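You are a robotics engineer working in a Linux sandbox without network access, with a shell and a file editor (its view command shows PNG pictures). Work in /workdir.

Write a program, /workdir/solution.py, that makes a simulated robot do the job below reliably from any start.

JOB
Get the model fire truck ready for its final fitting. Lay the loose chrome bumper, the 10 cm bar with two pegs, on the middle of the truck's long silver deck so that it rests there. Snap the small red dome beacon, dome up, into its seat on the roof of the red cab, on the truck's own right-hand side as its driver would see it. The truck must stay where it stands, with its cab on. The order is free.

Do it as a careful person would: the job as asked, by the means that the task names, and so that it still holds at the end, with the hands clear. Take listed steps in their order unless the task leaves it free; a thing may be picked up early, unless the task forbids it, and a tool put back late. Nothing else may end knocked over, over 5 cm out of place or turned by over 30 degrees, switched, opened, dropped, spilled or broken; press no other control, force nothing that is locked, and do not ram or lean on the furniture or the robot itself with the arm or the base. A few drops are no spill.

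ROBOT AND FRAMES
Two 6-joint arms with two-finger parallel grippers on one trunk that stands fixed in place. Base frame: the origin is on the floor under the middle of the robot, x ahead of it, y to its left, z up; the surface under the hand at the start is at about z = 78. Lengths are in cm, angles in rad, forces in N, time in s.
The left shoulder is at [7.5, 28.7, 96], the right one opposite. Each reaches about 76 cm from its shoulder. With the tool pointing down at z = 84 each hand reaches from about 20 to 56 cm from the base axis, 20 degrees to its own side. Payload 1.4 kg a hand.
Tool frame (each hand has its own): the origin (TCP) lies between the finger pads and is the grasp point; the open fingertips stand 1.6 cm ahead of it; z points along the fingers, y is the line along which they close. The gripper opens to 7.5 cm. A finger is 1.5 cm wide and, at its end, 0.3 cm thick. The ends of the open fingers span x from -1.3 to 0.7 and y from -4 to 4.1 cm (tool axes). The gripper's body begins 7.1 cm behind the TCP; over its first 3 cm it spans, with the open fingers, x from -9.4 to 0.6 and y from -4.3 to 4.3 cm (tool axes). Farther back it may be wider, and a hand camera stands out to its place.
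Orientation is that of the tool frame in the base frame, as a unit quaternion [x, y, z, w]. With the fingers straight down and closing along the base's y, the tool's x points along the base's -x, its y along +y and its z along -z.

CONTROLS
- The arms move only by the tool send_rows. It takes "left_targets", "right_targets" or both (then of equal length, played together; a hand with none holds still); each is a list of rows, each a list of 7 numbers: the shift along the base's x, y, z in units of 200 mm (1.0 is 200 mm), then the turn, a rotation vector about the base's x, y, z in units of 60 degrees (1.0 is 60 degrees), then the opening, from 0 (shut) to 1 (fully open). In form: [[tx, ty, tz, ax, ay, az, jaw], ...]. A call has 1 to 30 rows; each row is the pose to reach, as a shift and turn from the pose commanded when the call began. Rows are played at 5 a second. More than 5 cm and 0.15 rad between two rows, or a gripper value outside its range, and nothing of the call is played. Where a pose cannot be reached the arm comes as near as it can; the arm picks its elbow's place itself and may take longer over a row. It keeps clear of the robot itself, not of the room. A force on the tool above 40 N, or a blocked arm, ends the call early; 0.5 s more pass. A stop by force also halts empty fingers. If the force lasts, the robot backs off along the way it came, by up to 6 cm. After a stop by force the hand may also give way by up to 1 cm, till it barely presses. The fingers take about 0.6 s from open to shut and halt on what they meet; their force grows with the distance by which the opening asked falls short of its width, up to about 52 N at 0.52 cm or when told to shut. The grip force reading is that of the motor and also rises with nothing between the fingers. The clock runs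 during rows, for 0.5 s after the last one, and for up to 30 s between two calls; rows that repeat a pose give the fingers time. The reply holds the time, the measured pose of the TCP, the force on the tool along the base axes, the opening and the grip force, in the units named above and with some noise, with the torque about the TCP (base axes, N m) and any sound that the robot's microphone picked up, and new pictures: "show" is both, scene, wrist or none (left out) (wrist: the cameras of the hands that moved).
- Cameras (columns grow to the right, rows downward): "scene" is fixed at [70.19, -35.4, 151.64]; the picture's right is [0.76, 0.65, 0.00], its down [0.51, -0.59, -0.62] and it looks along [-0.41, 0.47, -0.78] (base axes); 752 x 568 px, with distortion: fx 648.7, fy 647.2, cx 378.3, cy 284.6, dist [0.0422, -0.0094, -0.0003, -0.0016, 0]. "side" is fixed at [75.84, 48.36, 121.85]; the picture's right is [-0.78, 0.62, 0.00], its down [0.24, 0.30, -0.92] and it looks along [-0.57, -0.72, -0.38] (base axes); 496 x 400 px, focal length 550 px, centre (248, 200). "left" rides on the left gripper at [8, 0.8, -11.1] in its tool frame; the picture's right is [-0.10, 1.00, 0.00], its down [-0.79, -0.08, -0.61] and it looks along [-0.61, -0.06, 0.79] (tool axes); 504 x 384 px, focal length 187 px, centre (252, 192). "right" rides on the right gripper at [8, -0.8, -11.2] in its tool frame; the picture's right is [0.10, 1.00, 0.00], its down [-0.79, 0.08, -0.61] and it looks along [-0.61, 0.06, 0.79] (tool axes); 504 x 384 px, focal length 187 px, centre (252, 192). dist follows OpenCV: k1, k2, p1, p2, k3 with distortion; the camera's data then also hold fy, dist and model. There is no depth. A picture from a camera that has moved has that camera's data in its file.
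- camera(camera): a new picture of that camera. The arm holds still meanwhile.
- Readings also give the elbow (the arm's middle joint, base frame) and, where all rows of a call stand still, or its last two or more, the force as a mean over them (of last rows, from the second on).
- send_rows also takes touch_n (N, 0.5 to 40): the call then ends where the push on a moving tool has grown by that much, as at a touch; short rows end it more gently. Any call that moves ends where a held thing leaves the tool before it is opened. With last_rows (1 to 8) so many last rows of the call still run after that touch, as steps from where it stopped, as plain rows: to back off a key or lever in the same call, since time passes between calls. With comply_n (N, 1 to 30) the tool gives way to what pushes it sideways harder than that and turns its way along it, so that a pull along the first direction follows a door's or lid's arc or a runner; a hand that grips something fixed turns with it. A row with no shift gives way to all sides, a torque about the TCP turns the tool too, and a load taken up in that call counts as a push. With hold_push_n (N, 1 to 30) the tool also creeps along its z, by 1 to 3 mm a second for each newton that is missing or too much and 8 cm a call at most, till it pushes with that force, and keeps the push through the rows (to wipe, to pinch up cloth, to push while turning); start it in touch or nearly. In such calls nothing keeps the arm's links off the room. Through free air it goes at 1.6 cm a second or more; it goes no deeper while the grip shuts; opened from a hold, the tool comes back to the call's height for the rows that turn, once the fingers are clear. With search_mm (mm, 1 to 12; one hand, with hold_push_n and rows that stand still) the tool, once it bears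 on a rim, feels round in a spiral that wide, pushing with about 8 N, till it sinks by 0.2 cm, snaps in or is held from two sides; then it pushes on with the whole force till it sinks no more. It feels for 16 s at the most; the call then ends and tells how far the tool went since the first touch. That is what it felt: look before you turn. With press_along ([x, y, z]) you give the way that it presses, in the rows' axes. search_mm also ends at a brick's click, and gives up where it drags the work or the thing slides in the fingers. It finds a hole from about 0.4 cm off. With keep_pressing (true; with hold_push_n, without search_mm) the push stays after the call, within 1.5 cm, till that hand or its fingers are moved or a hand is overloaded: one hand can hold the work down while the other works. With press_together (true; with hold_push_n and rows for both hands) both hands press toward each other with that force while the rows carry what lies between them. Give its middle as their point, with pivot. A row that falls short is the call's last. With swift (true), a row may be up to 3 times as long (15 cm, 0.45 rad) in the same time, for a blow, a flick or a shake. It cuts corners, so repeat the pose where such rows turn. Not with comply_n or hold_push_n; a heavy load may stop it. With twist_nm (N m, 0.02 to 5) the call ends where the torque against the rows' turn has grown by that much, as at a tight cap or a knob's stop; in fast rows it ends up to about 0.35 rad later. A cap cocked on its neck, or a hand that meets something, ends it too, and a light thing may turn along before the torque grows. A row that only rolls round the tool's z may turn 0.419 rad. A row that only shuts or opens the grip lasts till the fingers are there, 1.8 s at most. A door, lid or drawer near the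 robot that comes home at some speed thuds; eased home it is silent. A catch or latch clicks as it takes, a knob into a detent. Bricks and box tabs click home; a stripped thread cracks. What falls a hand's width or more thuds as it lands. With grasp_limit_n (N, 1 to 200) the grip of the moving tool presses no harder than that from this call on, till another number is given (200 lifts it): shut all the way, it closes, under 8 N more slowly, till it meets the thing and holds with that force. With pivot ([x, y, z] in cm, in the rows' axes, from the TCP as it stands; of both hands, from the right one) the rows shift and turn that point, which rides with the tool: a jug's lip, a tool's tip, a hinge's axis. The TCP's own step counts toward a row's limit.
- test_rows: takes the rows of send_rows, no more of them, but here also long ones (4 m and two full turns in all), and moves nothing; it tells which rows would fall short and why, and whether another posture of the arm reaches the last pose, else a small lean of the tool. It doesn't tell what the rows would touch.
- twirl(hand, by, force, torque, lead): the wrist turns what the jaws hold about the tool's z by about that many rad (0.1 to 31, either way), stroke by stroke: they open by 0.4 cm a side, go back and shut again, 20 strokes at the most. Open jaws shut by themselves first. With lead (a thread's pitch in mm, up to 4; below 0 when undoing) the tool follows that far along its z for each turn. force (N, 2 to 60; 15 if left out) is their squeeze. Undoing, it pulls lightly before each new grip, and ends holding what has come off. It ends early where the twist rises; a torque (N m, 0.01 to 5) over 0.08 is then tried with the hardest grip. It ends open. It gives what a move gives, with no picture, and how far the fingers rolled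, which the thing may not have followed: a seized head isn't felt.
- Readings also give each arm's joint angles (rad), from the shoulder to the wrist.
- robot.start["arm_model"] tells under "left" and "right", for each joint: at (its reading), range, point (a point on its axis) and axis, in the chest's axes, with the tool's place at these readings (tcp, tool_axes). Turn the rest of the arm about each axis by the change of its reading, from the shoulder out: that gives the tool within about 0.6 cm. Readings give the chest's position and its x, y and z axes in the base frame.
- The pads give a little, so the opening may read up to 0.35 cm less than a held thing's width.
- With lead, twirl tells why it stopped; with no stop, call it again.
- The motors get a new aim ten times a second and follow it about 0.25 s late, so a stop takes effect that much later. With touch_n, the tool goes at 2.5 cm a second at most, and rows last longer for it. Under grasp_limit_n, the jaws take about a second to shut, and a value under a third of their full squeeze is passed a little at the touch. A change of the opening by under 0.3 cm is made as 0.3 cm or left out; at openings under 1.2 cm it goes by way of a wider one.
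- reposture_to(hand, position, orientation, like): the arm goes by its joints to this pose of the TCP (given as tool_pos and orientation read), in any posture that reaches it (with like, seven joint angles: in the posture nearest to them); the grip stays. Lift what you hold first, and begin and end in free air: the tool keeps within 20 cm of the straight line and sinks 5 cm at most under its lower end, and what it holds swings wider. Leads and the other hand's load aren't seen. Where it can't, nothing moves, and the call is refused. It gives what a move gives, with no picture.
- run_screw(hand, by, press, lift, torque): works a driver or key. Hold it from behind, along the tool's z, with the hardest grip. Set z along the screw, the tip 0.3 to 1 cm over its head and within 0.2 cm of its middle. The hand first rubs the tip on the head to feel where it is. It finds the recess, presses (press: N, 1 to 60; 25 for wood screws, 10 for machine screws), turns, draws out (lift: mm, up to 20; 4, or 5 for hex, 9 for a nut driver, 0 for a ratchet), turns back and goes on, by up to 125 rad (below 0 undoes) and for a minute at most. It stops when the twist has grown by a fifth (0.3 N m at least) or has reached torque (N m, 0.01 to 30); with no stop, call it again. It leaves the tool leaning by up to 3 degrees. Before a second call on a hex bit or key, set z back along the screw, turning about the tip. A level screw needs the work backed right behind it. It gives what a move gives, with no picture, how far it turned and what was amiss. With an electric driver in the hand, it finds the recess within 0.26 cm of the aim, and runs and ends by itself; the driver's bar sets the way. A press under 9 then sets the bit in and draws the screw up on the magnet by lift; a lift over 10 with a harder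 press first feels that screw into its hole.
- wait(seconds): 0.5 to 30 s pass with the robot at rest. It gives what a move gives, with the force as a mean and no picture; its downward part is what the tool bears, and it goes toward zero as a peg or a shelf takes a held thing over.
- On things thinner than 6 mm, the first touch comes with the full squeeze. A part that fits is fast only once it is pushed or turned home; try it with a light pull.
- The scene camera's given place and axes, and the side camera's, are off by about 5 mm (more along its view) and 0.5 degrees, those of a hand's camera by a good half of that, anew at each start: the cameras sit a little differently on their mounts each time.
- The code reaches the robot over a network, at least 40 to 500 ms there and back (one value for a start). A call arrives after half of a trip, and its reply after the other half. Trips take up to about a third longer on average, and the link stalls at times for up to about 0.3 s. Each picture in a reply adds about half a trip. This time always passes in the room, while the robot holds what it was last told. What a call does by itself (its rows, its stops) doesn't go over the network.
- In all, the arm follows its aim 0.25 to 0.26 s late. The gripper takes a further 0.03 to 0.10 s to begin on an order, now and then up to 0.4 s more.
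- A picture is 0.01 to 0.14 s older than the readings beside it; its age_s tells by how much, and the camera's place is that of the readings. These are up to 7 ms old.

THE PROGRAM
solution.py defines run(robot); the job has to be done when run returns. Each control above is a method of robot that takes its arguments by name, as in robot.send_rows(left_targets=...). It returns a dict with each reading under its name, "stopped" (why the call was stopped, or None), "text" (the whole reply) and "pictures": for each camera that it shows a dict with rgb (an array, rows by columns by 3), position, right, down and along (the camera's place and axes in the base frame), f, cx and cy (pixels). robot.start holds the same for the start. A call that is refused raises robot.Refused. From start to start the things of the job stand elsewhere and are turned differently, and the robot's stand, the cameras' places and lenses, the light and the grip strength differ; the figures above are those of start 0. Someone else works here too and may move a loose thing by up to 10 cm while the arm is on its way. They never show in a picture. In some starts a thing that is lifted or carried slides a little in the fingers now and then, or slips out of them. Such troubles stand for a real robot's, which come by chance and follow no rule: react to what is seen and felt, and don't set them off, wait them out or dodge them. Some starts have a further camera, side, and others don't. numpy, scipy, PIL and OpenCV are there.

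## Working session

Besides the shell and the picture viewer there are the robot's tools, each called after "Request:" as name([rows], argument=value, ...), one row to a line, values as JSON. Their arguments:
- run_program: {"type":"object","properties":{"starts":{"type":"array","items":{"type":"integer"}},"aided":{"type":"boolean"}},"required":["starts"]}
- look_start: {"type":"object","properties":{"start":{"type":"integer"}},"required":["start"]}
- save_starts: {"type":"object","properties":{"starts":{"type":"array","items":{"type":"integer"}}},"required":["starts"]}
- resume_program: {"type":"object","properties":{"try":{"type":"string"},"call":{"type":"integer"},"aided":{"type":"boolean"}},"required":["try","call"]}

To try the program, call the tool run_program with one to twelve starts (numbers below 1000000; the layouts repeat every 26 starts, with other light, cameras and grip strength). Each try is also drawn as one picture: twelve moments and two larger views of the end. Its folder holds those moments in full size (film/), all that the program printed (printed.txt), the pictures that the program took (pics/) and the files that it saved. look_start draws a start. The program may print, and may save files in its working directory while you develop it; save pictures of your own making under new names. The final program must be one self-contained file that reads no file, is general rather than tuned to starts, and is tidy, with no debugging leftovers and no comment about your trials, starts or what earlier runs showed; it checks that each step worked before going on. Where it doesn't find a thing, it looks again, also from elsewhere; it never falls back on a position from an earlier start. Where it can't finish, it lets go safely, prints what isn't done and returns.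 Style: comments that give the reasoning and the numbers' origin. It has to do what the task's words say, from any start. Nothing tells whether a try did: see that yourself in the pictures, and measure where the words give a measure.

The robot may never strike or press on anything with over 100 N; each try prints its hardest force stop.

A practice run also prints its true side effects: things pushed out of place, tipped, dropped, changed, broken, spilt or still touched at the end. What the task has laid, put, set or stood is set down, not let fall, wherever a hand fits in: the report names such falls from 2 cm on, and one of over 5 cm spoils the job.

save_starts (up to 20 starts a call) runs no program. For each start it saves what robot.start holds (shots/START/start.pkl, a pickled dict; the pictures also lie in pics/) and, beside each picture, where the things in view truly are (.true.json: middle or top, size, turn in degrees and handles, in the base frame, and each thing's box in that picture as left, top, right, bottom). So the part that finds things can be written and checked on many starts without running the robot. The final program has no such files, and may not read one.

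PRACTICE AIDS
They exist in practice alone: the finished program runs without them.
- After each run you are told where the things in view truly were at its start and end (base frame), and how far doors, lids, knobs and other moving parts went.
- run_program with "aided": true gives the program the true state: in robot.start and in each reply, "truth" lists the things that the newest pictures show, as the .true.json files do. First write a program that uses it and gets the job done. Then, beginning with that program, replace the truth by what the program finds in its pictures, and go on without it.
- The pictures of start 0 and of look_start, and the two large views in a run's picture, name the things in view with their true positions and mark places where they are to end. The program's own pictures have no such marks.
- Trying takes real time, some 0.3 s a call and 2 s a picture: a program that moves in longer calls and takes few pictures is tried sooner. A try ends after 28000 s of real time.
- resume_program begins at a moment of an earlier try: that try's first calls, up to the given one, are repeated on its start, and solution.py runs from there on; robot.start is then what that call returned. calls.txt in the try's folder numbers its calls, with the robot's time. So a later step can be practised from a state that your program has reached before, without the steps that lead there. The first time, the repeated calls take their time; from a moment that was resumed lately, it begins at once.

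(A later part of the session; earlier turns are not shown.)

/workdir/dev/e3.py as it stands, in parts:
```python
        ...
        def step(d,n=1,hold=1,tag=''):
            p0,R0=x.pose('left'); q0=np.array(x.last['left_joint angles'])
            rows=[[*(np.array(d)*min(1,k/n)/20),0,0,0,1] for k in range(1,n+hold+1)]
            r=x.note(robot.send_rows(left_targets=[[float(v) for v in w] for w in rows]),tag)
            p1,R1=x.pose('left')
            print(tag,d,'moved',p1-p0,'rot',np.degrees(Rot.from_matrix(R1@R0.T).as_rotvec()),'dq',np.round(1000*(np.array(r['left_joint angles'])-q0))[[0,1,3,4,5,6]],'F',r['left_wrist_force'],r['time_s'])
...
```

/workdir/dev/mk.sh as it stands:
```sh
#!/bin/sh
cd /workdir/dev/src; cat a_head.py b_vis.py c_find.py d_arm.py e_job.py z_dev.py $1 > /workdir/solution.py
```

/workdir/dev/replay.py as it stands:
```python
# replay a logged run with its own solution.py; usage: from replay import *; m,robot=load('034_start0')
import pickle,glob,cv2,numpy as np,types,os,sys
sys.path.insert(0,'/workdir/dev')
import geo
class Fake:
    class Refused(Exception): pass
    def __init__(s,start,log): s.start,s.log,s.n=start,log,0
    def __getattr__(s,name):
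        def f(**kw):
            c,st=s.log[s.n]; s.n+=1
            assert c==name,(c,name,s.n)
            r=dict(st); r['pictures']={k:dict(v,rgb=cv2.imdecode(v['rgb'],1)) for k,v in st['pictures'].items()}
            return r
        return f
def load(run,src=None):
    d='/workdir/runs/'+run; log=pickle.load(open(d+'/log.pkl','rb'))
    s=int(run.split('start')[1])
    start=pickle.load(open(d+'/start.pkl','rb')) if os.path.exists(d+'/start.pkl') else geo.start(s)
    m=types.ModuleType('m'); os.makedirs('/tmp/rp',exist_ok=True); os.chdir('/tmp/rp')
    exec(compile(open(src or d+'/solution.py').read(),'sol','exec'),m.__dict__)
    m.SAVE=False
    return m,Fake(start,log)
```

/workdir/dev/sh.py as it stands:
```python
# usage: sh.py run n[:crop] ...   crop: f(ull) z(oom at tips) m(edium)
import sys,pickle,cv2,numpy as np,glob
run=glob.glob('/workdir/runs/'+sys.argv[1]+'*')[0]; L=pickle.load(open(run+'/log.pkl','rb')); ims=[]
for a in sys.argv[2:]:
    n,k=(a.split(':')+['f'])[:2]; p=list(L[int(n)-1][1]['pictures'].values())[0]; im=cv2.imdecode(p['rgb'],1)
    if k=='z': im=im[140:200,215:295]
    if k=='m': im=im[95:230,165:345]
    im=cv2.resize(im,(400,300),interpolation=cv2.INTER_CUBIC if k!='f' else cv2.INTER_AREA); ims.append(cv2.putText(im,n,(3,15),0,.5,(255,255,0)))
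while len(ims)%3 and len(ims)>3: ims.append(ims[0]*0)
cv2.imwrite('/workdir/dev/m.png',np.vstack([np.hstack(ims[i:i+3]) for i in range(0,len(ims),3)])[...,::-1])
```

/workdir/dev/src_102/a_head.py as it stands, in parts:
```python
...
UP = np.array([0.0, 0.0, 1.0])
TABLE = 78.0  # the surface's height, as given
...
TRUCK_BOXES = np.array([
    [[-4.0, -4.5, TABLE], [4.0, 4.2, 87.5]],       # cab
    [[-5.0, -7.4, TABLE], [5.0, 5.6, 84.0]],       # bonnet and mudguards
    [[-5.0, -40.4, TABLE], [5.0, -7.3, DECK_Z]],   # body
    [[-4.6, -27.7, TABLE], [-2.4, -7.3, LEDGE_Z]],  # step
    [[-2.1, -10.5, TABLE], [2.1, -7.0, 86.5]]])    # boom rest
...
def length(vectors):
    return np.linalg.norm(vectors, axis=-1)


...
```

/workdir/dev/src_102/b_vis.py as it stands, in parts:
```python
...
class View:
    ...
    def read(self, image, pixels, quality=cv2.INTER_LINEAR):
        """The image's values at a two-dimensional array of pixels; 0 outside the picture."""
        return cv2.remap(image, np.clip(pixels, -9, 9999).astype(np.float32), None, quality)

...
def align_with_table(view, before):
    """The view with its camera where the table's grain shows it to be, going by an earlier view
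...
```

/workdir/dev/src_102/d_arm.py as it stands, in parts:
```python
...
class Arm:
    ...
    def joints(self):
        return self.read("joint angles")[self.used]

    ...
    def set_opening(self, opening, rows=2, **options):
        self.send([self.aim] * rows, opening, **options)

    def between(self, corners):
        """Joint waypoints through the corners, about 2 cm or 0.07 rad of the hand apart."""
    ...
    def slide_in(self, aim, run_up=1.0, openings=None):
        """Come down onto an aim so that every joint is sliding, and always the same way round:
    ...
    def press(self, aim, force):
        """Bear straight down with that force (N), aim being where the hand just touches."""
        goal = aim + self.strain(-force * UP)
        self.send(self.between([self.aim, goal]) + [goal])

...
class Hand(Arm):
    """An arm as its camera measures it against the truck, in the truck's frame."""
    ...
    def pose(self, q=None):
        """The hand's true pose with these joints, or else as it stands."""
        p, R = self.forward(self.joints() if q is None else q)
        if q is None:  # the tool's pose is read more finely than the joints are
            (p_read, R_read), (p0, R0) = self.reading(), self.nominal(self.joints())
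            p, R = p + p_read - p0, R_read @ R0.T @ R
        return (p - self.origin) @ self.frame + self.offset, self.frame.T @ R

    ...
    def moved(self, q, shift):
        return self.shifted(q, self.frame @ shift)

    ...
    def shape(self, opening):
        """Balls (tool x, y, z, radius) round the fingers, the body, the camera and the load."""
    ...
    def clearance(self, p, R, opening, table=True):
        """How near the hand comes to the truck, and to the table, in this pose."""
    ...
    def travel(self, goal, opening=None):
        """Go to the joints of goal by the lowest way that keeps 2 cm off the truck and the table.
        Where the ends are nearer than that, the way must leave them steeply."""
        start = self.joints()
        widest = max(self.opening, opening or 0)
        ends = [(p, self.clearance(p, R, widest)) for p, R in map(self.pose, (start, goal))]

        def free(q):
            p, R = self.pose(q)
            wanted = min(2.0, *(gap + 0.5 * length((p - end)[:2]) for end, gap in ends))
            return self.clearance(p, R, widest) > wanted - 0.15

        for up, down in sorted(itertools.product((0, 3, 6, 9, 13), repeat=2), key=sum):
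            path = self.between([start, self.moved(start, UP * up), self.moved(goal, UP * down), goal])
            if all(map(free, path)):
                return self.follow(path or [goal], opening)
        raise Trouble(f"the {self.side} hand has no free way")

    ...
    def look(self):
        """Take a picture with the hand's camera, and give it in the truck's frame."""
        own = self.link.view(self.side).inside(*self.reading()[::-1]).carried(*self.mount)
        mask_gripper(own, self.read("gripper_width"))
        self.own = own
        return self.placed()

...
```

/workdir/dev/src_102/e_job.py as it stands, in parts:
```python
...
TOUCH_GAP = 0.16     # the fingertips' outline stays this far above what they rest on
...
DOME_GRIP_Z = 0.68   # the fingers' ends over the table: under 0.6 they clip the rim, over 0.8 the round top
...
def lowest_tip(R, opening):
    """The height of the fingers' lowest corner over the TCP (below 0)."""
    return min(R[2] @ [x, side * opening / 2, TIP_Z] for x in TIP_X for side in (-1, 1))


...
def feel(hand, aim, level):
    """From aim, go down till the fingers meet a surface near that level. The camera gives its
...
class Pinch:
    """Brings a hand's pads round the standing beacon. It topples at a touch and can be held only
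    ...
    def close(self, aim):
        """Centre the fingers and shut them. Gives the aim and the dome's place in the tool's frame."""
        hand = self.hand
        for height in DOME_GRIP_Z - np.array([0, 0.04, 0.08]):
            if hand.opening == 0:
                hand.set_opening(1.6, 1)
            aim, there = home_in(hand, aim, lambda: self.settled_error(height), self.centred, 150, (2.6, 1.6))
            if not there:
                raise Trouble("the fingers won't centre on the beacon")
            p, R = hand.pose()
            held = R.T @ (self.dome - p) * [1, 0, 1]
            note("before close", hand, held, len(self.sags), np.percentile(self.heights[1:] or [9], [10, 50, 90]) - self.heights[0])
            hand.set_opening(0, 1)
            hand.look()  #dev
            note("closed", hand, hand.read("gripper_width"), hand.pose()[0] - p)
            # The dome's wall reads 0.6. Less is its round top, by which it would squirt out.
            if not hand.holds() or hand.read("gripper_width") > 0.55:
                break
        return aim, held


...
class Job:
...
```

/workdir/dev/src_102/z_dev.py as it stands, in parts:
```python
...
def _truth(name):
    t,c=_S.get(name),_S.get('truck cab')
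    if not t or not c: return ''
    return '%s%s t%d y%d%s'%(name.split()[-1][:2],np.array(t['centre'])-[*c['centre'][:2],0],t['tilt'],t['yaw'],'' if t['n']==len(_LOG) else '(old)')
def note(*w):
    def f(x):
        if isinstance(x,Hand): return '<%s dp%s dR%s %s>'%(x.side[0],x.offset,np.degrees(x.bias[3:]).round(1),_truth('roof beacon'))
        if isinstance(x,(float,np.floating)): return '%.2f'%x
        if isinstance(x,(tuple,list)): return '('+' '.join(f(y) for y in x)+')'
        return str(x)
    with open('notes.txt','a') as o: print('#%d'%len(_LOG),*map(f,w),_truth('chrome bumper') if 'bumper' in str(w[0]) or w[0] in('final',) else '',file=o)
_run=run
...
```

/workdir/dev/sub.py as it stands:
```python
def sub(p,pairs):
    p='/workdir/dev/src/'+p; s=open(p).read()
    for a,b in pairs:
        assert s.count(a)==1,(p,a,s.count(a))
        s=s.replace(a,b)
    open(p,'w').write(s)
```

```bash
cd /workdir/runs; for d in 108_*; do echo $d $(grep -m1 "plan left" $d/notes.txt | cut -d' ' -f4-6); grep -h "EXP\|fell\| end" $d/notes.txt | tr -s ' ' | cut -c1-120; done
```

```text
108_start192 (47.34 -55 33)
#41 EXP plain [ 0.45 -0.04 1.55] -0.00 [-0.01 0.01 0. ] 0.59 56.40 0.59 2 
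#54 EXP gentle [0.46 0.05 1.55] 0.01 [-0.01 0.01 0. ] 0.59 39.70 0.59 2 
#72 EXP plain [ 0.48 -0.03 1.55] 0.01 [-0.01 0.01 0.01] 0.59 56.10 0.59 3 
#85 EXP gentle [0.5 0.02 1.59] 0.06 [-0.01 -0.02 -0. ] 0.66 6.10 0.56 0 
#97 EXP plain [ 0.55 -0.03 1.53] 0.04 [0. 0. 0.] 0.59 56.10 0.59 2 
#112 EXP gentle [0.55 0.02 1.51] 0.02 [0. 0. 0.] 0.59 39.90 0.59 0 
#124 EXP plain [0.57 0.02 1.47] 0.00 [-0.01 -0.01 0. ] 0.59 56.00 0.59 0 
#150 EXP gentle [ 0.58 -0.09 1.53] 0.06 [ 0.01 -0.02 0. ] 0.59 40.30 0.59 8 
#153 fell on opening 
#153 end Done() 
108_start205 (24.56 -55 27)
#41 EXP plain [0.64 0.05 1.53] 0.07 [ 0. -0. 0.] 0.59 54.10 0.59 3 
#56 EXP gentle [0.51 0.04 1.55] 0.03 [-0. 0.01 -0.01] 0.59 39.00 0.59 1 
#70 EXP plain [0.43 0.05 1.61] 0.05 [0. 0. 0.] 0.59 54.20 0.59 3 
#85 EXP gentle [0.39 0.03 1.6 ] 0.03 [ 0.01 0.08 -0.01] 0.63 17.10 0.63 1 
#99 EXP plain [ 0.4 -0.04 1.52] -0.03 [-0.01 -0.02 0. ] 0.59 53.80 0.59 4 
#134 EXP gentle [ 0.6 -0.04 1.44] -0.01 [0. 0. 0.] 0.63 19.10 0.63 2 
#154 EXP plain [ 0.56 -0.04 1.5 ] 0.02 [0.01 0.01 0.01] 0.59 53.90 0.59 5 
#157 fell on opening 
#157 end Done() 
108_start209 (29.99 -55 30)
#39 EXP plain [ 0.64 -0.05 1.52] 0.07 [ 0. -0. -0.] 0.62 54.30 0.62 4 
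#42 fell on opening 
#42 end Done() 
108_start210 (15.71 -55 18)
#57 EXP gentle [ 0.4 -0.04 1.54] 0.00 [0. 0. 0.] 0.63 27.00 0.63 5 
#60 fell on opening 
#60 end Done() 
108_start211 (18.12 -55 21)
#42 EXP gentle [0.56 0. 1.57] 0.08 [ 0. -0.01 0. ] 0.62 29.40 0.62 0 
#60 EXP plain [ 0.48 -0.03 1.6 ] 0.08 [0. 0. 0.] 0.60 58.90 0.60 4 
#63 fell on opening 
#63 end Done() 
108_start212 (27.12 -55 30)
#45 EXP gentle [0.53 0.06 1.52] 0.02 [0. 0. 0.] 0.60 53.80 0.60 0 
#57 EXP plain [0.56 0.05 1.52] 0.03 [ 0.01 0.04 -0.01] 0.60 54.20 0.60 0 
#70 EXP gentle [ 0.58 -0.02 1.54] 0.06 [0.01 0.02 0. ] 0.60 38.80 0.60 3 
#82 EXP plain [0.54 0.03 1.5 ] 0.01 [0. 0. 0.] 0.60 53.90 0.60 1 
#95 EXP gentle [ 0.49 -0.03 1.47] -0.05 [ 0.01 -0. 0.01] 0.62 39.20 0.62 3 
#107 EXP plain [ 0.51 -0.03 1.54] 0.03 [ 0. 0.01 -0.01] 0.60 54.10 0.60 0 
#126 EXP gentle [ 0.54 -0.06 1.58] 0.08 [ 0.01 -0.01 0. ] 0.60 39.60 0.60 4 
#129 fell on opening 
#129 end Done() 
108_start214 (24.86 -55 27)
#67 EXP plain [ 0.48 -0.01 1.47] -0.05 [ 0.11 -0. 0.13] 0.60 53.20 0.60 3 
#70 fell on opening 
#70 end Done() 
108_start215 (27.12 -55 30)
#37 EXP plain [0.55 0.04 1.54] 0.05 [0. 0. 0.] 0.60 56.50 0.60 4 
#40 fell on opening 
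#40 end Done() 
108_start216 (27.12 -55 30)
#44 EXP gentle [0.53 0.01 1.47] -0.03 [ 0. -0.01 0.01] 0.63 31.10 0.63 1 
#47 fell on opening 
#47 end Done() 
108_start217 (11.53 -55 12)
#58 EXP gentle [ 0.3 -0.03 1.53] -0.00 [ 0.02 -0.04 0.07] 0.62 35.40 0.62 1 
#70 EXP plain [ 0.31 -0.03 1.49] -0.05 [ 0. -0.01 -0.01] 0.60 54.40 0.60 4 
#98 EXP gentle [ 0.29 -0.01 1.51] -0.03 [-0. 0.03 -0.01] 0.62 36.10 0.62 3 
#110 EXP plain [ 0.27 -0.01 1.57] 0.03 [-0. -0.01 0. ] 0.60 54.00 0.60 2 
#125 EXP gentle [0.37 0.02 1.54] 0.01 [ 0.01 -0.01 0. ] 0.60 37.90 0.60 2 
#180 EXP plain [ 0.4 -0.01 1.62] 0.10 [ 0.01 -0.01 0.01] 0.60 54.10 0.60 2 
#201 EXP gentle [ 0.33 -0.04 1.61] 0.07 [ 0.01 -0.05 0. ] 0.60 39.30 0.60 4 
#204 fell on opening 
#204 end Done() 
108_start218 (47.73 -55 33)
#54 EXP plain [0.56 0.06 1.56] 0.07 [-0. 0.01 0. ] 0.59 56.30 0.59 5 
#57 fell on opening 
#57 end Done() 
108_start219 (10.99 -55 12)
#50 EXP plain [ 0.35 -0.04 1.48] -0.04 [-0. 0.02 0.01] 0.59 60.20 0.59 2 
#53 fell on opening 
#53 end Done() 
```

```bash
cd /workdir/dev; grep -n "def align_with_table" -A32 src/b_vis.py; cat > xd.py <<'E'

# test hook: how deep the fingers sink into the table, by force
class Done(Exception): pass
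def _close(self,aim):
    hand=self.hand; lift=(DOME_GRIP_Z-TOUCH_GAP)*UP
    def z():
        v=hand.look(); f=align_with_table(v,self.touching)
        if f is None: return np.nan
        p,R=hand.pose(); A=f.axes@v.axes.T
        p,R=f.place+A@(p-v.place),A@R
        return p[2]+lowest_tip(R,hand.opening)-TABLE-TOUCH_GAP
    for k in range(3):
        hand.slide_in(aim)
        t=feel(hand,aim,TABLE); out=[z()]; f=[hand.read('wrist_force')[2]]
        for F in (6,11,16):
            hand.press(t,F); out.append(z()); f.append(hand.read('wrist_force')[2])
        note('EXP',np.array(out),np.array(f))
        hand.press(t,0)
    note('EXP',_truth('roof beacon'))
    raise Done
Pinch.close=_close
Job.hold_truck=lambda self,hand:None
Job.persist=lambda self,step,n: step()
_run3=run
def run(robot):
    try: _run3(robot)
    except (Done,Trouble) as e: note('end',repr(e))
E
./mk.sh ../xd.py
```

```text
140:def align_with_table(view, before):
141-    """The view with its camera where the table's grain shows it to be, going by an earlier view
142-    from close by; or None. This is good to about 0.2 mm."""
143-    def grain(view):
144-        light = np.log(view.red + view.green + 20)
145-        return np.clip(128 + 600 * (light - cv2.GaussianBlur(light, (0, 0), 4)), 0, 255).astype(np.uint8)
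146-
147-    grains = grain(before), grain(view)
148-    free = cv2.erode((before.clear * view.clear).astype(np.uint8), np.ones((21, 21)), borderValue=0)
149-    marks = cv2.goodFeaturesToTrack(grains[0], 0, 0.002, 8, mask=free, blockSize=9)  # the clearest first
150-    if marks is None:
151-        return None
152-    marks = marks[:, 0]
153-    points = np.array([before.on_level(mark, TABLE) for mark in marks])
154-    near = (length(points - before.place) < 22) & ((points - before.place) @ before.axes[:, 2] > 0)
155-    chosen = np.flatnonzero(near & ~before.behind_truck(points, 1.5))[:150]
156-    if len(chosen) < 30:
157-        return None
158-    points, slack = points[chosen], np.array([0.3, 0.3, 0.3, 0.02, 0.02, 0.02])
159-    found = cv2.calcOpticalFlowPyrLK(*grains, marks[chosen], view.project(points).astype(np.float32),
160-                                     winSize=(15, 15), maxLevel=1, flags=cv2.OPTFLOW_USE_INITIAL_FLOW)[0]
161-
162-    def misses(by):
163-        return (nudged(view, view.place, by * slack).project(points) - found).ravel()
164-
165-    by = np.zeros(6)
166-    for stray in (2, 0.7, 0.3, 0.2):
167-        by = settle(misses, by, stray)
168-    return nudged(view, view.place, by * slack) if (length(misses(by).reshape(-1, 2)) < 0.4).sum() >= 30 else None
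169-
170-
171-# ---------------------------------------------------------------- the truck
172-
```

Request:
run_program(starts=[205,192,210,214,217,218], aided=true)

```text
start 205: the program ran to its end; ended at 76 s after 46 calls; force stops 0; side effects: none; picture: runs/109_start205/film.png
truly, at the start (base frame, cm): chrome bumper middle [57.4, -19.8, 79.2], turned 20.0 degrees; truck deck top [45.2, -3.8, 83.8], turned -90.0 degrees; truck cab middle [45.0, 14.8, 83.8], turned -90.0 degrees; front left wheel middle [40.8, 12.5, 80.1], turned to -0.0 degrees (shut 0.0, open 360.0); boom rest middle [45.0, 7.3, 85.1], turned -90.0 degrees; model fire truck middle [44.9, -2.9, 82.1], turned -90.0 degrees; front right wheel middle [49.2, 12.5, 80.1], turned to -0.0 degrees (shut 0.0, open 360.0); roof beacon middle [57.0, 12.0, 78.6], turned -90.0 degrees; rear left wheel middle [41.5, -15.4, 80.1], turned to -0.0 degrees (shut 0.0, open 360.0); rear right wheel middle [48.4, -15.4, 80.1], turned to -0.0 degrees (shut 0.0, open 360.0); wax tin middle [65.5, -43.0, 78.7], turned -90.0 degrees
truly, at the end (base frame, cm): chrome bumper middle [57.4, -19.8, 79.2], turned 20.0 degrees; truck deck top [45.2, -3.8, 83.8], turned -90.0 degrees; truck cab middle [45.0, 14.8, 83.8], turned -90.0 degrees; roof beacon middle [57.0, 12.0, 78.6], turned -90.0 degrees; front right wheel middle [49.2, 12.5, 80.1], turned to -0.0 degrees (shut 0.0, open 360.0); boom rest middle [45.0, 7.3, 85.1], turned -90.0 degrees; model fire truck middle [44.9, -2.9, 82.1], turned -90.0 degrees; mirror stay middle [83.7, 20.0, 78.4], turned -90.0 degrees; mirror head middle [85.2, 18.0, 78.5], turned -90.0 degrees; rear right wheel middle [48.4, -15.4, 80.1],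 turned to -0.0 degrees (shut 0.0, open 360.0); ladder bracket middle [86.0, 7.6, 78.5], turned 129.0 degrees; mirror stay middle [86.7, 16.6, 78.5], turned -90.0 degrees; ladder bracket middle [86.3, 3.9, 78.5], turned -98.0 degrees; mirror stay middle [87.0, 19.6, 78.5], turned -90.0 degrees; rear left wheel middle [41.5, -15.4, 80.1], turned to -0.0 degrees (shut 0.0, open 360.0); paper towel middle [93.3, 9.6, 78.3], its own corners [[82.6, 22.6, 78.3], [83.6, -4.1, 78.7], [104.0, -4.0, 78.3], [103.1, 23.5, 78.3]], 100% lying open
truly, parts that move: front left wheel turns from 0 (shut) to 360 (open) degrees: -0 at the start, -0 to -0 on the way, -0 at the end; front right wheel turns from 0 (shut) to 360 (open) degrees: -0 at the start, -0 to -0 on the way, -0 at the end; rear left wheel turns from 0 (shut) to 360 (open) degrees: -0 at the start, -0 to -0 on the way, -0 at the end; rear right wheel turns from 0 (shut) to 360 (open) degrees: -0 at the start, -0 to -0 on the way, -0 at the end

start 192: the program ran to its end; ended at 70 s after 48 calls; force stops 0; side effects: none; picture: runs/109_start192/film.png
truly, at the start (base frame, cm): chrome bumper middle [57.3, -10.0, 79.3], turned 146.0 degrees; truck deck top [45.2, -8.8, 83.8], turned -90.0 degrees; truck cab middle [45.0, 9.8, 83.8], turned -90.0 degrees; rear left wheel middle [41.5, -20.4, 80.1], turned to -0.0 degrees (shut 0.0, open 360.0); model fire truck middle [44.9, -7.9, 82.1], turned -90.0 degrees; boom rest middle [45.0, 2.3, 85.1], turned -90.0 degrees; rear right wheel middle [48.4, -20.4, 80.1], turned to -0.0 degrees (shut 0.0, open 360.0); front left wheel middle [40.8, 7.5, 80.1], turned to -0.0 degrees (shut 0.0, open 360.0); front right wheel middle [49.2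, 7.5, 80.1], turned to -0.0 degrees (shut 0.0, open 360.0); roof beacon middle [57.0, 7.0, 78.6], turned -90.0 degrees
truly, at the end (base frame, cm): chrome bumper middle [57.3, -10.0, 79.3], turned 146.0 degrees; truck deck top [45.2, -8.8, 83.8], turned -90.0 degrees; truck cab middle [45.0, 9.8, 83.8], turned -90.0 degrees; roof beacon middle [57.0, 7.0, 78.6], turned -90.0 degrees; front right wheel middle [49.2, 7.5, 80.1], turned to -0.0 degrees (shut 0.0, open 360.0); boom rest middle [45.0, 2.3, 85.1], turned -90.0 degrees; model fire truck middle [44.9, -7.9, 82.1], turned -90.0 degrees; rear right wheel middle [48.4, -20.4, 80.1], turned to -0.0 degrees (shut 0.0, open 360.0); mirror head middle [85.2, 13.0, 78.5], turned -90.0 degrees; ladder bracket middle [86.0, 2.6, 78.5], turned 129.0 degrees; mirror stay middle [86.7, 11.6, 78.5], turned -90.0 degrees; rear left wheel middle [41.5, -20.4, 80.1], turned to -0.0 degrees (shut 0.0, open 360.0); paper towel middle [93.3, 4.6, 78.3], its own corners [[82.6, 17.6, 78.3], [83.6, -9.1, 78.7], [104.0, -9.0, 78.3], [103.1, 18.5, 78.3]], 100% lying open; paper towel middle [95.3, 5.6, 78.4], its own corners [[85.8, 19.3, 78.4], [84.3, -7.7, 78.4], [104.7, -8.6, 78.4], [106.0, 19.7, 78.3]], 100% lying open
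truly, parts that move: rear left wheel turns from 0 (shut) to 360 (open) degrees: -0 at the start, -0 to -0 on the way, -0 at the end; rear right wheel turns from 0 (shut) to 360 (open) degrees: -0 at the start, -0 to -0 on the way, -0 at the end; front left wheel turns from 0 (shut) to 360 (open) degrees: -0 at the start, -0 to -0 on the way, -0 at the end; front right wheel turns from 0 (shut) to 360 (open) degrees: -0 at the start, -0 to -0 on the way, -0 at the end

start 210: the program ran to its end; ended at 67 s after 48 calls; force stops 0; side effects: none; picture: runs/109_start210/film.png
truly, at the start (base frame, cm): chrome bumper middle [52.1, -7.6, 79.4], turned 147.0 degrees; truck deck top [40.2, -8.8, 83.8], turned -90.0 degrees; truck cab middle [40.0, 9.8, 83.8], turned -90.0 degrees; front left wheel middle [35.8, 7.5, 80.1], turned to -0.0 degrees (shut 0.0, open 360.0); boom rest middle [40.0, 2.3, 85.1], turned -90.0 degrees; rear left wheel middle [36.5, -20.4, 80.1], turned to -0.0 degrees (shut 0.0, open 360.0); model fire truck middle [39.9, -7.9, 82.1], turned -90.0 degrees; rear right wheel middle [43.4, -20.4, 80.1], turned to -0.0 degrees (shut 0.0, open 360.0); front right wheel middle [44.2, 7.5, 80.1], turned to -0.0 degrees (shut 0.0, open 360.0); roof beacon middle [52.0, 7.0, 78.6], turned -90.0 degrees
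truly, at the end (base frame, cm): chrome bumper middle [52.1, -7.6, 79.4], turned 147.0 degrees; truck deck top [40.2, -8.8, 83.8], turned -90.0 degrees; truck cab middle [40.0, 9.8, 83.8], turned -90.0 degrees; roof beacon middle [52.0, 7.0, 78.6], turned -90.0 degrees; front right wheel middle [44.2, 7.5, 80.1], turned to -0.0 degrees (shut 0.0, open 360.0); boom rest middle [40.0, 2.3, 85.1], turned -90.0 degrees; model fire truck middle [39.9, -7.9, 82.1], turned -90.0 degrees; mirror stay middle [78.7, 15.0, 78.4], turned -90.0 degrees; rear right wheel middle [43.4, -20.4, 80.1], turned to -0.0 degrees (shut 0.0, open 360.0); mirror head middle [80.2, 13.0, 78.5], turned -90.0 degrees; ladder bracket middle [81.0, 2.6, 78.5], turned 129.0 degrees; mirror stay middle [81.7, 11.6, 78.5], turned -90.0 degrees; ladder bracket middle [81.3, -1.1, 78.5], turned -98.0 degrees; rear left wheel middle [36.5, -20.4, 80.1], turned to -0.0 degrees (shut 0.0, open 360.0); mirror stay middle [82.0, 14.6, 78.5], turned -90.0 degrees; ladder bracket middle [81.4, -3.4, 78.5], turned 63.0 degrees
truly, parts that move: front left wheel turns from 0 (shut) to 360 (open) degrees: -0 at the start, -0 to -0 on the way, -0 at the end; rear left wheel turns from 0 (shut) to 360 (open) degrees: -0 at the start, -0 to -0 on the way, -0 at the end; rear right wheel turns from 0 (shut) to 360 (open) degrees: -0 at the start, -0 to -0 on the way, -0 at the end; front right wheel turns from 0 (shut) to 360 (open) degrees: -0 at the start, -0 to -0 on the way, -0 at the end; clothes peg leg turns from 0 (shut) to 14 (open) degrees: -0 at the start, -0 to -0 on the way, -0 at the end

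start 214: the program ran to its end; ended at 65 s after 46 calls; force stops 0; side effects: none; picture: runs/109_start214/film.png
truly, at the start (base frame, cm): chrome bumper middle [58.6, -26.6, 79.3], turned -3.0 degrees; truck deck top [45.2, -8.8, 83.8], turned -90.0 degrees; truck cab middle [45.0, 9.8, 83.8], turned -90.0 degrees; front left wheel middle [40.8, 7.5, 80.1], turned to -0.0 degrees (shut 0.0, open 360.0); boom rest middle [45.0, 2.3, 85.1], turned -90.0 degrees; model fire truck middle [44.9, -7.9, 82.1], turned -90.0 degrees; front right wheel middle [49.2, 7.5, 80.1], turned to -0.0 degrees (shut 0.0, open 360.0); rear left wheel middle [41.5, -20.4, 80.1], turned to -0.0 degrees (shut 0.0, open 360.0); roof beacon middle [57.0, 7.0, 78.6], turned -90.0 degrees; rear right wheel middle [48.4, -20.4, 80.1], turned to -0.0 degrees (shut 0.0, open 360.0); wax tin middle [65.5, -48.0, 78.7], turned -90.0 degrees
truly, at the end (base frame, cm): chrome bumper middle [58.6, -26.6, 79.3], turned -3.0 degrees; truck deck top [45.2, -8.8, 83.8], turned -90.0 degrees; truck cab middle [45.0, 9.8, 83.8], turned -90.0 degrees; roof beacon middle [57.0, 7.0, 78.6], turned -90.0 degrees; front right wheel middle [49.2, 7.5, 80.1], turned to -0.0 degrees (shut 0.0, open 360.0); boom rest middle [45.0, 2.3, 85.1], turned -90.0 degrees; model fire truck middle [44.9, -7.9, 82.1], turned -90.0 degrees; mirror stay middle [83.7, 15.0, 78.4], turned -90.0 degrees; rear right wheel middle [48.4, -20.4, 80.1], turned to -0.0 degrees (shut 0.0, open 360.0); mirror head middle [85.2, 13.0, 78.5], turned -90.0 degrees; ladder bracket middle [86.0, 2.6, 78.5], turned 129.0 degrees; mirror stay middle [86.7, 11.6, 78.5], turned -90.0 degrees; ladder bracket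 middle [86.3, -1.1, 78.5], turned -98.0 degrees; mirror stay middle [87.0, 14.6, 78.5], turned -90.0 degrees; ladder bracket middle [86.4, -3.4, 78.5], turned 63.0 degrees; rear left wheel middle [41.5, -20.4, 80.1], turned to -0.0 degrees (shut 0.0, open 360.0)
truly, parts that move: front left wheel turns from 0 (shut) to 360 (open) degrees: -0 at the start, -0 to -0 on the way, -0 at the end; front right wheel turns from 0 (shut) to 360 (open) degrees: -0 at the start, -0 to -0 on the way, -0 at the end; rear left wheel turns from 0 (shut) to 360 (open) degrees: -0 at the start, -0 to -0 on the way, -0 at the end; rear right wheel turns from 0 (shut) to 360 (open) degrees: -0 at the start, -0 to -0 on the way, -0 at the end

start 217: the program ran to its end; ended at 69 s after 50 calls; force stops 0; side effects: none; picture: runs/109_start217/film.png
truly, at the start (base frame, cm): chrome bumper middle [52.1, -12.0, 79.4], turned 139.0 degrees; truck deck top [40.2, -3.8, 83.8], turned -90.0 degrees; truck cab middle [40.0, 14.8, 83.8], turned -90.0 degrees; boom rest middle [40.0, 7.4, 85.1], turned -90.0 degrees; front left wheel middle [35.8, 12.5, 80.1], turned to -0.0 degrees (shut 0.0, open 360.0); front right wheel middle [44.2, 12.5, 80.1], turned to -0.0 degrees (shut 0.0, open 360.0); model fire truck middle [39.9, -2.9, 82.1], turned -90.0 degrees; roof beacon middle [52.0, 12.0, 78.6], turned -90.0 degrees; rear left wheel middle [36.5, -15.4, 80.1], turned to -0.0 degrees (shut 0.0, open 360.0); rear right wheel middle [43.4, -15.4, 80.1], turned to -0.0 degrees (shut 0.0, open 360.0); wax tin middle [60.5, -43.0, 78.7], turned -90.0 degrees; dusting brush middle [55.7, -63.4, 78.5], turned -89.0 degrees; wide paint brush middle [63.0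, -61.2, 78.4], turned -86.0 degrees
truly, at the end (base frame, cm): chrome bumper middle [52.1, -12.0, 79.4], turned 139.0 degrees; truck deck top [40.2, -3.8, 83.8], turned -90.0 degrees; truck cab middle [40.0, 14.8, 83.8], turned -90.0 degrees; roof beacon middle [52.0, 12.0, 78.6], turned -90.0 degrees; front right wheel middle [44.2, 12.5, 80.1], turned to -0.0 degrees (shut 0.0, open 360.0); boom rest middle [40.0, 7.4, 85.1], turned -90.0 degrees; model fire truck middle [39.9, -2.9, 82.1], turned -90.0 degrees; mirror head middle [80.2, 18.0, 78.5], turned -90.0 degrees; rear right wheel middle [43.4, -15.4, 80.1], turned to -0.0 degrees (shut 0.0, open 360.0); ladder bracket middle [81.0, 7.6, 78.5], turned 129.0 degrees; mirror stay middle [81.7, 16.6, 78.5], turned -90.0 degrees; ladder bracket middle [81.3, 3.9, 78.5], turned -98.0 degrees; ladder bracket middle [81.4, 1.6, 78.5], turned 63.0 degrees; rear left wheel middle [36.5, -15.4, 80.1], turned to -0.0 degrees (shut 0.0, open 360.0); mirror stay middle [83.9, 15.9, 78.5], turned -90.0 degrees; paper towel middle [88.3, 9.6, 78.3], its own corners [[77.6, 22.7, 78.3], [78.6, -4.1, 78.7], [99.0, -3.9, 78.3], [98.1, 23.5, 78.3]], 100% lying open
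truly, parts that move: front left wheel turns from 0 (shut) to 360 (open) degrees: -0 at the start, -0 to -0 on the way, -0 at the end; front right wheel turns from 0 (shut) to 360 (open) degrees: -0 at the start, -0 to -0 on the way, -0 at the end; rear left wheel turns from 0 (shut) to 360 (open) degrees: -0 at the start, -0 to -0 on the way, -0 at the end; rear right wheel turns from 0 (shut) to 360 (open) degrees: -0 at the start, -0 to -0 on the way, -0 at the end; magnifier head turns from -15 (shut) to 60 (open) degrees: -0 at the start, -0 to -0 on the way, -0 at the end

start 218: the program ran to its end; ended at 94 s after 54 calls; force stops 0; side effects: none; picture: runs/109_start218/film.png
truly, at the start (base frame, cm): chrome bumper middle [57.3, -10.0, 79.3], turned 146.0 degrees; truck deck top [45.2, -8.8, 83.8], turned -90.0 degrees; truck cab middle [45.0, 9.8, 83.8], turned -90.0 degrees; front left wheel middle [40.8, 7.5, 80.1], turned to -0.0 degrees (shut 0.0, open 360.0); boom rest middle [45.0, 2.3, 85.1], turned -90.0 degrees; front right wheel middle [49.2, 7.5, 80.1], turned to -0.0 degrees (shut 0.0, open 360.0); model fire truck middle [44.9, -7.9, 82.1], turned -90.0 degrees; roof beacon middle [57.0, 7.0, 78.6], turned -90.0 degrees; rear left wheel middle [41.5, -20.4, 80.1], turned to -0.0 degrees (shut 0.0, open 360.0); rear right wheel middle [48.4, -20.4, 80.1], turned to -0.0 degrees (shut 0.0, open 360.0); wax tin middle [65.5, -48.0, 78.7], turned -90.0 degrees
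truly, at the end (base frame, cm): chrome bumper middle [57.3, -10.0, 79.3], turned 146.0 degrees; truck deck top [45.2, -8.8, 83.8], turned -90.0 degrees; truck cab middle [45.0, 9.8, 83.8], turned -90.0 degrees; roof beacon middle [57.0, 7.0, 78.6], turned -90.0 degrees; front right wheel middle [49.2, 7.5, 80.1], turned to -0.0 degrees (shut 0.0, open 360.0); boom rest middle [45.0, 2.3, 85.1], turned -90.0 degrees; front left wheel middle [40.8, 7.5, 80.1], turned to -0.0 degrees (shut 0.0, open 360.0); model fire truck middle [44.9, -7.9, 82.1], turned -90.0 degrees; mirror stay middle [83.7, 15.0, 78.4], turned -90.0 degrees; rear right wheel middle [48.4, -20.4, 80.1], turned to -0.0 degrees (shut 0.0, open 360.0); mirror head middle [85.2, 13.0, 78.5], turned -90.0 degrees; ladder bracket middle [86.0, 2.6, 78.5], turned 129.0 degrees; mirror stay middle [86.7, 11.6, 78.5], turned -90.0 degrees; mirror stay middle [87.0, 14.6, 78.5], turned -90.0 degrees; rear left wheel middle [41.5, -20.4, 80.1], turned to -0.0 degrees (shut 0.0, open 360.0); paper towel middle [93.3, 4.6, 78.3], its own corners [[82.6, 17.6, 78.3], [83.6, -9.1, 78.7], [104.0, -9.0, 78.3], [103.1, 18.5, 78.3]], 100% lying open
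truly, parts that move: front left wheel turns from 0 (shut) to 360 (open) degrees: -0 at the start, -0 to -0 on the way, -0 at the end; front right wheel turns from 0 (shut) to 360 (open) degrees: -0 at the start, -0 to -0 on the way, -0 at the end; rear left wheel turns from 0 (shut) to 360 (open) degrees: -0 at the start, -0 to -0 on the way, -0 at the end; rear right wheel turns from 0 (shut) to 360 (open) degrees: -0 at the start, -0 to -0 on the way, -0 at the end
```

```bash
cd /workdir/runs; for d in 109_*; do echo $d $(grep -m1 "plan left" $d/notes.txt | cut -d' ' -f4-6); grep -h "EXP\|fell\| end" $d/notes.txt | tr -s ' ' | cut -c1-120; done
```

```text
109_start192 (46.90 -55 33)
#27 EXP [-0.01 -0.02 -0.03 nan] [ 2.5 5.6 11.1 16.3] 
#37 EXP [-0. -0.02 -0.03 nan] [ 2.4 6.3 10.5 15.4] 
#47 EXP [-0.03 -0.01 0.02 nan] [ 2.3 6.8 11.1 15.7] 
#48 EXP be[12. -2.8 78.6] t0 y-90 
#48 end Done() 
109_start205 (24.12 -55 27)
#25 EXP [ 0.01 -0.01 -0.04 -0.02] [ 3.2 6.6 10.6 14.4] 
#35 EXP [ 0.04 -0. 0. nan] [ 1.6 5.4 10.1 13.2] 
#45 EXP [ 0.02 0.02 -0.02 nan] [ 3.4 6.1 10.9 14.4] 
#46 EXP be[12. -2.8 78.6] t0 y-90 
#46 end Done() 
109_start210 (17.30 -55 18)
#27 EXP [ 0.01 -0. -0.02 -0.02] [ 0.5 6.6 10.1 14.9] 
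#37 EXP [ 0.06 0.02 0.06 -0.01] [ 1.3 5. 9.9 14.3] 
#47 EXP [ 0.02 -0.02 0.02 -0. ] [ 1.3 6.7 9.3 14.9] 
#48 EXP be[12. -2.8 78.6] t0 y-90 
#48 end Done() 
109_start214 (27.12 -55 30)
#25 EXP [0.01 0.01 0.04 nan] [ 3.7 7. 11.7 13.7] 
#35 EXP [0.04 0.02 nan nan] [ 1.4 5.6 9.6 11.7] 
#45 EXP [0.04 0.02 0.03 nan] [ 2.5 6.9 10.9 14.4] 
#46 EXP be[12. -2.8 78.6] t0 y-90 
#46 end Done() 
109_start217 (12.12 -55 15)
#29 EXP [-0.03 -0.06 -0.04 -0.05] [ 1.8 6.9 9.9 13.4] 
#39 EXP [-0.02 -0.04 -0.02 -0.02] [ 3.3 5.3 10.2 13.3] 
#49 EXP [-0.03 -0.01 -0.01 -0.04] [ 2.7 4.9 10.2 15.7] 
#50 EXP be[12. -2.8 78.6] t0 y-90 
#50 end Done() 
109_start218 (43.71 -55 30)
#33 EXP [ 0.01 -0.02 -0.02 nan] [ 1.3 5.7 10.5 15.3] 
#43 EXP [-0.03 -0.02 0.02 nan] [ 2.9 7.7 10.5 15.7] 
#53 EXP [-0.02 -0.01 -0.03 nan] [ 1.5 4.2 10.8 15. ] 
#54 EXP be[12. -2.8 78.6] t0 y-90 
#54 end Done() 
```

```bash
cd /workdir/dev; cat > w1.py <<'E'
from replay import *
m,robot=load('103_start189')
m.note=lambda *a:None
ft=m.Hand.follow
class Stop(Exception): pass
def follow(self,path,opening=None):
    if robot.n in (97,98,99):
        print('call',robot.n+1)
        for q in [self.joints()]+path:
            p,R=self.pose(q); balls=self.shape(0); pts=balls[:,:3]@R.T+p
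            out=np.maximum(np.maximum(m.TRUCK_BOXES[:,None,0]-pts,pts-m.TRUCK_BOXES[:,None,1]),0)
            g=m.length(out).min(0)-balls[:,3]; k=g.argmin()
            print(p.round(1),'gap %.1f'%g[k],balls[k].round(1),pts[k].round(1),q.round(2))
    if robot.n>99: raise Stop
    return ft(self,path,opening)
m.Hand.follow=follow
try: m._run(robot)
except Stop: pass
for k in range(96,102): e=robot.log[k][1]; print(k+1,e['time_s'],e['right_tool_pos'],e['right_wrist_force'])
E
python3 w1.py; ls ../runs/103_start189/film; python3 sh.py 103_start189 99 101
```

```text
   #72 heard: snap
call 98
[ 12.4 -16.7  79.9] gap 2.3 [ 0.6  4.3 -7.1  0. ] [  7.1 -20.8  84.8] [ 0.37  1.34  0.47  0.97  0.92 -0.92]
[ 12.4 -16.7  80.4] gap 2.6 [ 0.6  4.3 -7.1  0. ] [  7.1 -20.8  85.3] [ 0.37  1.33  0.47  0.98  0.92 -0.92]
[ 12.4 -16.7  80.9] gap 2.9 [ 0.6  4.3 -7.1  0. ] [  7.1 -20.8  85.8] [ 0.37  1.32  0.47  0.98  0.92 -0.92]
call 100
[ 12.5 -16.7  81.3] gap 3.2 [-1.8  4.   2.5  1. ] [  9.2 -13.   80.6] [ 0.37  1.35  0.39  1.03  0.92 -0.92]
[ 12.1 -16.6  81.9] gap 2.8 [  8.6  -0.8 -11.9   1.8] [  9.2 -30.5  85.6] [ 0.38  1.31  0.45  1.01  0.97 -0.86]
[ 11.7 -16.4  82.6] gap 2.4 [  8.6  -0.8 -11.9   1.8] [  8.1 -30.1  86.7] [ 0.4   1.26  0.51  0.99  1.02 -0.79]
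[ 11.3 -16.3  83.3] gap 2.6 [  8.6  -0.8 -11.9   1.8] [  6.9 -29.6  87.7] [ 0.41  1.21  0.57  0.97  1.06 -0.72]
[ 10.8 -16.2  84. ] gap 2.4 [-1.8  4.   2.5  1. ] [  8.4 -11.9  83.1] [ 0.42  1.17  0.63  0.94  1.11 -0.66]
[ 10.2 -16.1  84.7] gap 2.1 [-1.8  4.   2.5  1. ] [  8.1 -11.7  83.8] [ 0.44  1.12  0.69  0.92  1.16 -0.59]
[  9.7 -16.1  85.4] gap 1.9 [-1.8  4.   2.5  1. ] [  7.8 -11.5  84.4] [ 0.45  1.07  0.75  0.9   1.21 -0.53]
[  9.1 -16.   86.1] gap 1.8 [-1.8  4.   2.5  1. ] [  7.5 -11.3  85.1] [ 0.47  1.03  0.81  0.88  1.25 -0.46]
[  8.4 -16.   86.8] gap 1.9 [-1.8  4.   2.5  1. ] [  7.2 -11.3  85.7] [ 0.48  0.98  0.87  0.86  1.3  -0.39]
[  7.7 -16.   87.5] gap 2.2 [-1.8  4.   2.5  1. ] [  6.8 -11.2  86.4] [ 0.49  0.93  0.93  0.83  1.35 -0.33]
[  7.1 -16.1  88.2] gap 2.5 [-1.8  4.   2.5  1. ] [  6.4 -11.2  87. ] [ 0.51  0.89  0.99  0.81  1.39 -0.26]
[  6.3 -16.1  88.9] gap 3.0 [-1.8  4.   2.5  1. ] [  6.1 -11.2  87.6] [ 0.52  0.84  1.05  0.79  1.44 -0.19]
[  5.6 -16.2  89.5] gap 3.1 [-1.8  4.   2.5  1. ] [  5.6 -11.3  88.3] [ 0.54  0.8   1.1   0.77  1.49 -0.13]
[  4.8 -16.3  90.1] gap 3.1 [-1.8  4.   2.5  1. ] [  5.2 -11.5  88.9] [ 0.55  0.75  1.16  0.75  1.54 -0.06]
[  4.  -16.5  90.7] gap 3.2 [-1.8  4.   2.5  1. ] [  4.8 -11.7  89.5] [0.57 0.7  1.22 0.73 1.58 0.01]
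[  3.3 -16.7  91.3] gap 3.5 [-1.8  4.   2.5  1. ] [  4.3 -11.9  90.1] [0.58 0.66 1.28 0.7  1.63 0.07]
[  2.5 -16.9  91.8] gap 3.9 [-1.8  4.   2.5  1. ] [  3.9 -12.2  90.7] [0.59 0.61 1.34 0.68 1.68 0.14]
[  1.7 -17.2  92.4] gap 4.4 [-1.8  4.   2.5  1. ] [  3.4 -12.6  91.3] [0.61 0.56 1.4  0.66 1.72 0.2 ]
[  0.9 -17.5  92.9] gap 5.1 [-1.8  4.   2.5  1. ] [  2.9 -13.   91.9] [0.62 0.52 1.46 0.64 1.77 0.27]
[  0.1 -17.9  93.3] gap 5.7 [-1.8  4.   2.5  1. ] [  2.4 -13.5  92.5] [0.64 0.47 1.52 0.62 1.82 0.34]
[ -0.8 -18.2  93.8] gap 6.5 [-1.8  4.   2.5  1. ] [  1.9 -14.   93.1] [0.65 0.42 1.58 0.59 1.87 0.4 ]
[ -1.6 -18.7  94.2] gap 7.3 [-1.8  4.   2.5  1. ] [  1.4 -14.6  93.7] [0.67 0.38 1.64 0.57 1.91 0.47]
[ -1.5 -18.6  92.7] gap 6.0 [-1.8  4.   2.5  1. ] [  1.5 -14.6  92.2] [0.66 0.4  1.66 0.54 1.91 0.47]
[ -1.4 -18.6  91.2] gap 4.8 [-1.8  4.   2.5  1. ] [  1.5 -14.5  90.6] [0.66 0.43 1.68 0.5  1.91 0.48]
[ -1.4 -18.6  89.7] gap 3.7 [ 0.6 -0.3  1.6  0. ] [ -0.8 -18.9  88.1] [0.66 0.45 1.7  0.47 1.91 0.48]
[ -1.5 -18.6  88.2] gap 2.4 [ 0.6 -0.3  1.6  0. ] [ -0.9 -18.9  86.6] [0.66 0.47 1.73 0.43 1.91 0.48]
97 192.2 [57.98, -2.18, 79.75] [-6.8, -2.2, 0.4]
98 193.7 [58.1, -2.23, 81.15] [6.4, 1.9, -1.2]
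99 193.7 [58.1, -2.23, 81.15] [6.4, 1.9, -1.2]
100 200.5 [44.06, -4.91, 86.49] [0.2, 0.2, 1.8]
101 200.5 [44.06, -4.91, 86.49] [0.2, 0.2, 1.8]
102 203.8 [44.06, -4.75, 85.74] [-0.3, 0.2, -0.4]
00_0s.png
01_16s.png
02_43s.png
03_64s.png
04_85s.png
05_103s.png
06_130s.png
07_154s.png
08_180s.png
09_211s.png
10_257s.png
11_305s.png
```

View /workdir/runs/103_start189/film.png

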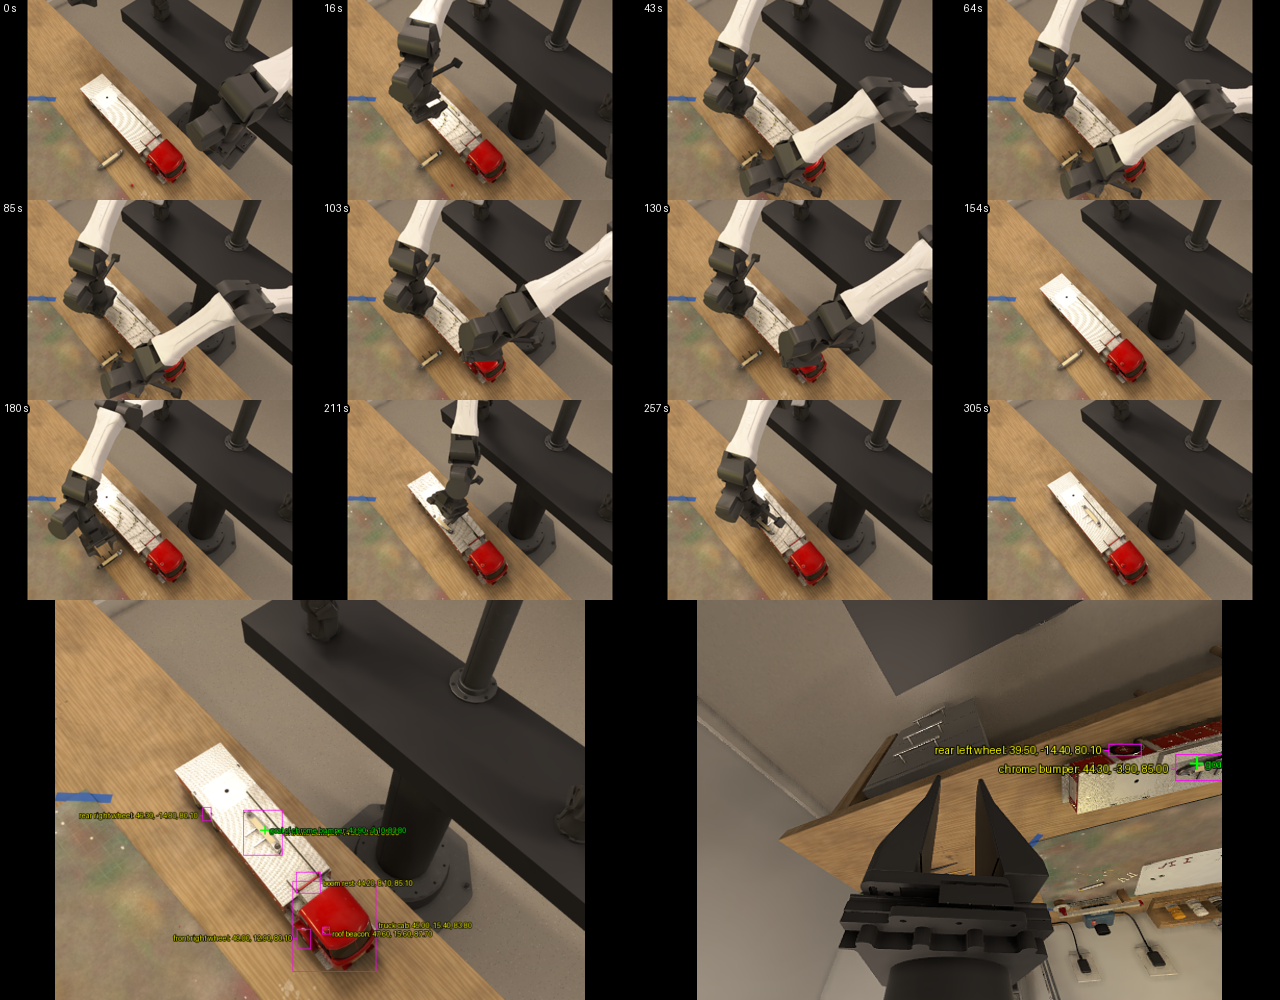

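```bash
cd /workdir/dev; cat > w2.py <<'E'
from replay import *
import itertools,collections,sys,io,contextlib
for run in sys.argv[1:]:
    m,robot=load(run); m.note=lambda *a:None
    ft=m.Hand.travel; out=[]
    def travel(self,goal,opening=None):
        start=self.joints(); widest=max(self.opening,opening or 0)
        ends=[(p,self.clearance(p,R,widest)) for p,R in map(self.pose,(start,goal))]
        res=[]
        for M in (2,3):
            def free(q):
                p,R=self.pose(q)
                return self.clearance(p,R,widest)>min(M,*(gap+0.5*m.length((p-end)[:2]) for end,gap in ends))-0.15
            res.append(next((f'{up}/{down}' for up,down in sorted(itertools.product((0,3,6,9,13),repeat=2),key=sum) if all(map(free,self.between([start,self.moved(start,m.UP*up),self.moved(goal,m.UP*down),goal])))),'NONE'))
        if res[0]!=res[1]: out.append(('L' if self.load else '')+'>'.join(res))
        return ft(self,goal,opening)
    m.Hand.travel=travel
    try:
        with contextlib.redirect_stdout(io.StringIO()): m._run(robot)
    except Exception as e: out.append(repr(e)[:40])
    print(run,*out,flush=True)
E
(python3 w2.py 103_start186 103_start189 103_start192 103_start194 103_start195 103_start197 098_start184 098_start187 098_start190 > /tmp/a1 &  python3 w2.py 103_start198 103_start203 103_start206 103_start207 098_start188 098_start191 098_start193 098_start225 098_start179 > /tmp/a2; wait); cat /tmp/a1 /tmp/a2
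```

```text
103_start186 3/0>0/6
103_start189 0/6>6/0 0/0>0/3 L0/6>0/9
103_start192 0/6>6/0
103_start194 0/6>6/0
103_start195 0/6>0/9 0/0>0/3
103_start197 0/6>6/0 L0/3>0/6
098_start184 0/6>0/9
098_start187 0/6>0/9 L6/0>6/3
098_start190 0/6>6/0 0/0>0/3
103_start198 0/6>6/0 0/0>0/3 L6/0>0/9
103_start203 0/6>0/9 0/0>0/3 L6/3>6/6
103_start206 0/6>0/9 0/0>0/3 L6/3>6/6
103_start207 0/6>0/9
098_start188 0/6>0/9 0/0>0/3 L6/3>9/3
098_start191 0/6>0/9 L6/0>0/9
098_start193
098_start225 0/6>3/3 0/0>0/3 L0/6>0/9
098_start179 0/6>0/9 0/0>0/3 L6/3>6/6
```

```bash
cd /workdir/dev; python3 - <<'E'
from sub import sub
sub('d_arm.py',[('''by the lowest way that keeps 2 cm off the truck and the table.
        Where the ends are nearer than that, the way must leave them steeply."""''','''by the lowest way that keeps 3 cm off the truck and the table, since
        a moving hand may trail by 2. Where the ends are nearer than that, the way must leave them steeply."""'''),
('wanted = min(2.0, *(gap','wanted = min(3.0, *(gap')])
sub('e_job.py',[('''            hand.set_opening(0, 1)
            hand.look()  #dev
''','''            # A weak grip shuts slowly. Fast pads that clip the rim would ride up on it and flick the beacon away.
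            for newtons in (4, 200):
                hand.set_opening(0, 1, grasp_limit_n=newtons)
                note("squeeze", hand.read("gripper_width"), hand.read("grasp_force"))
            hand.look()  #dev
''')])
E
./mk.sh; python3 -m py_compile ../solution.py
```

```text
(no output)
```

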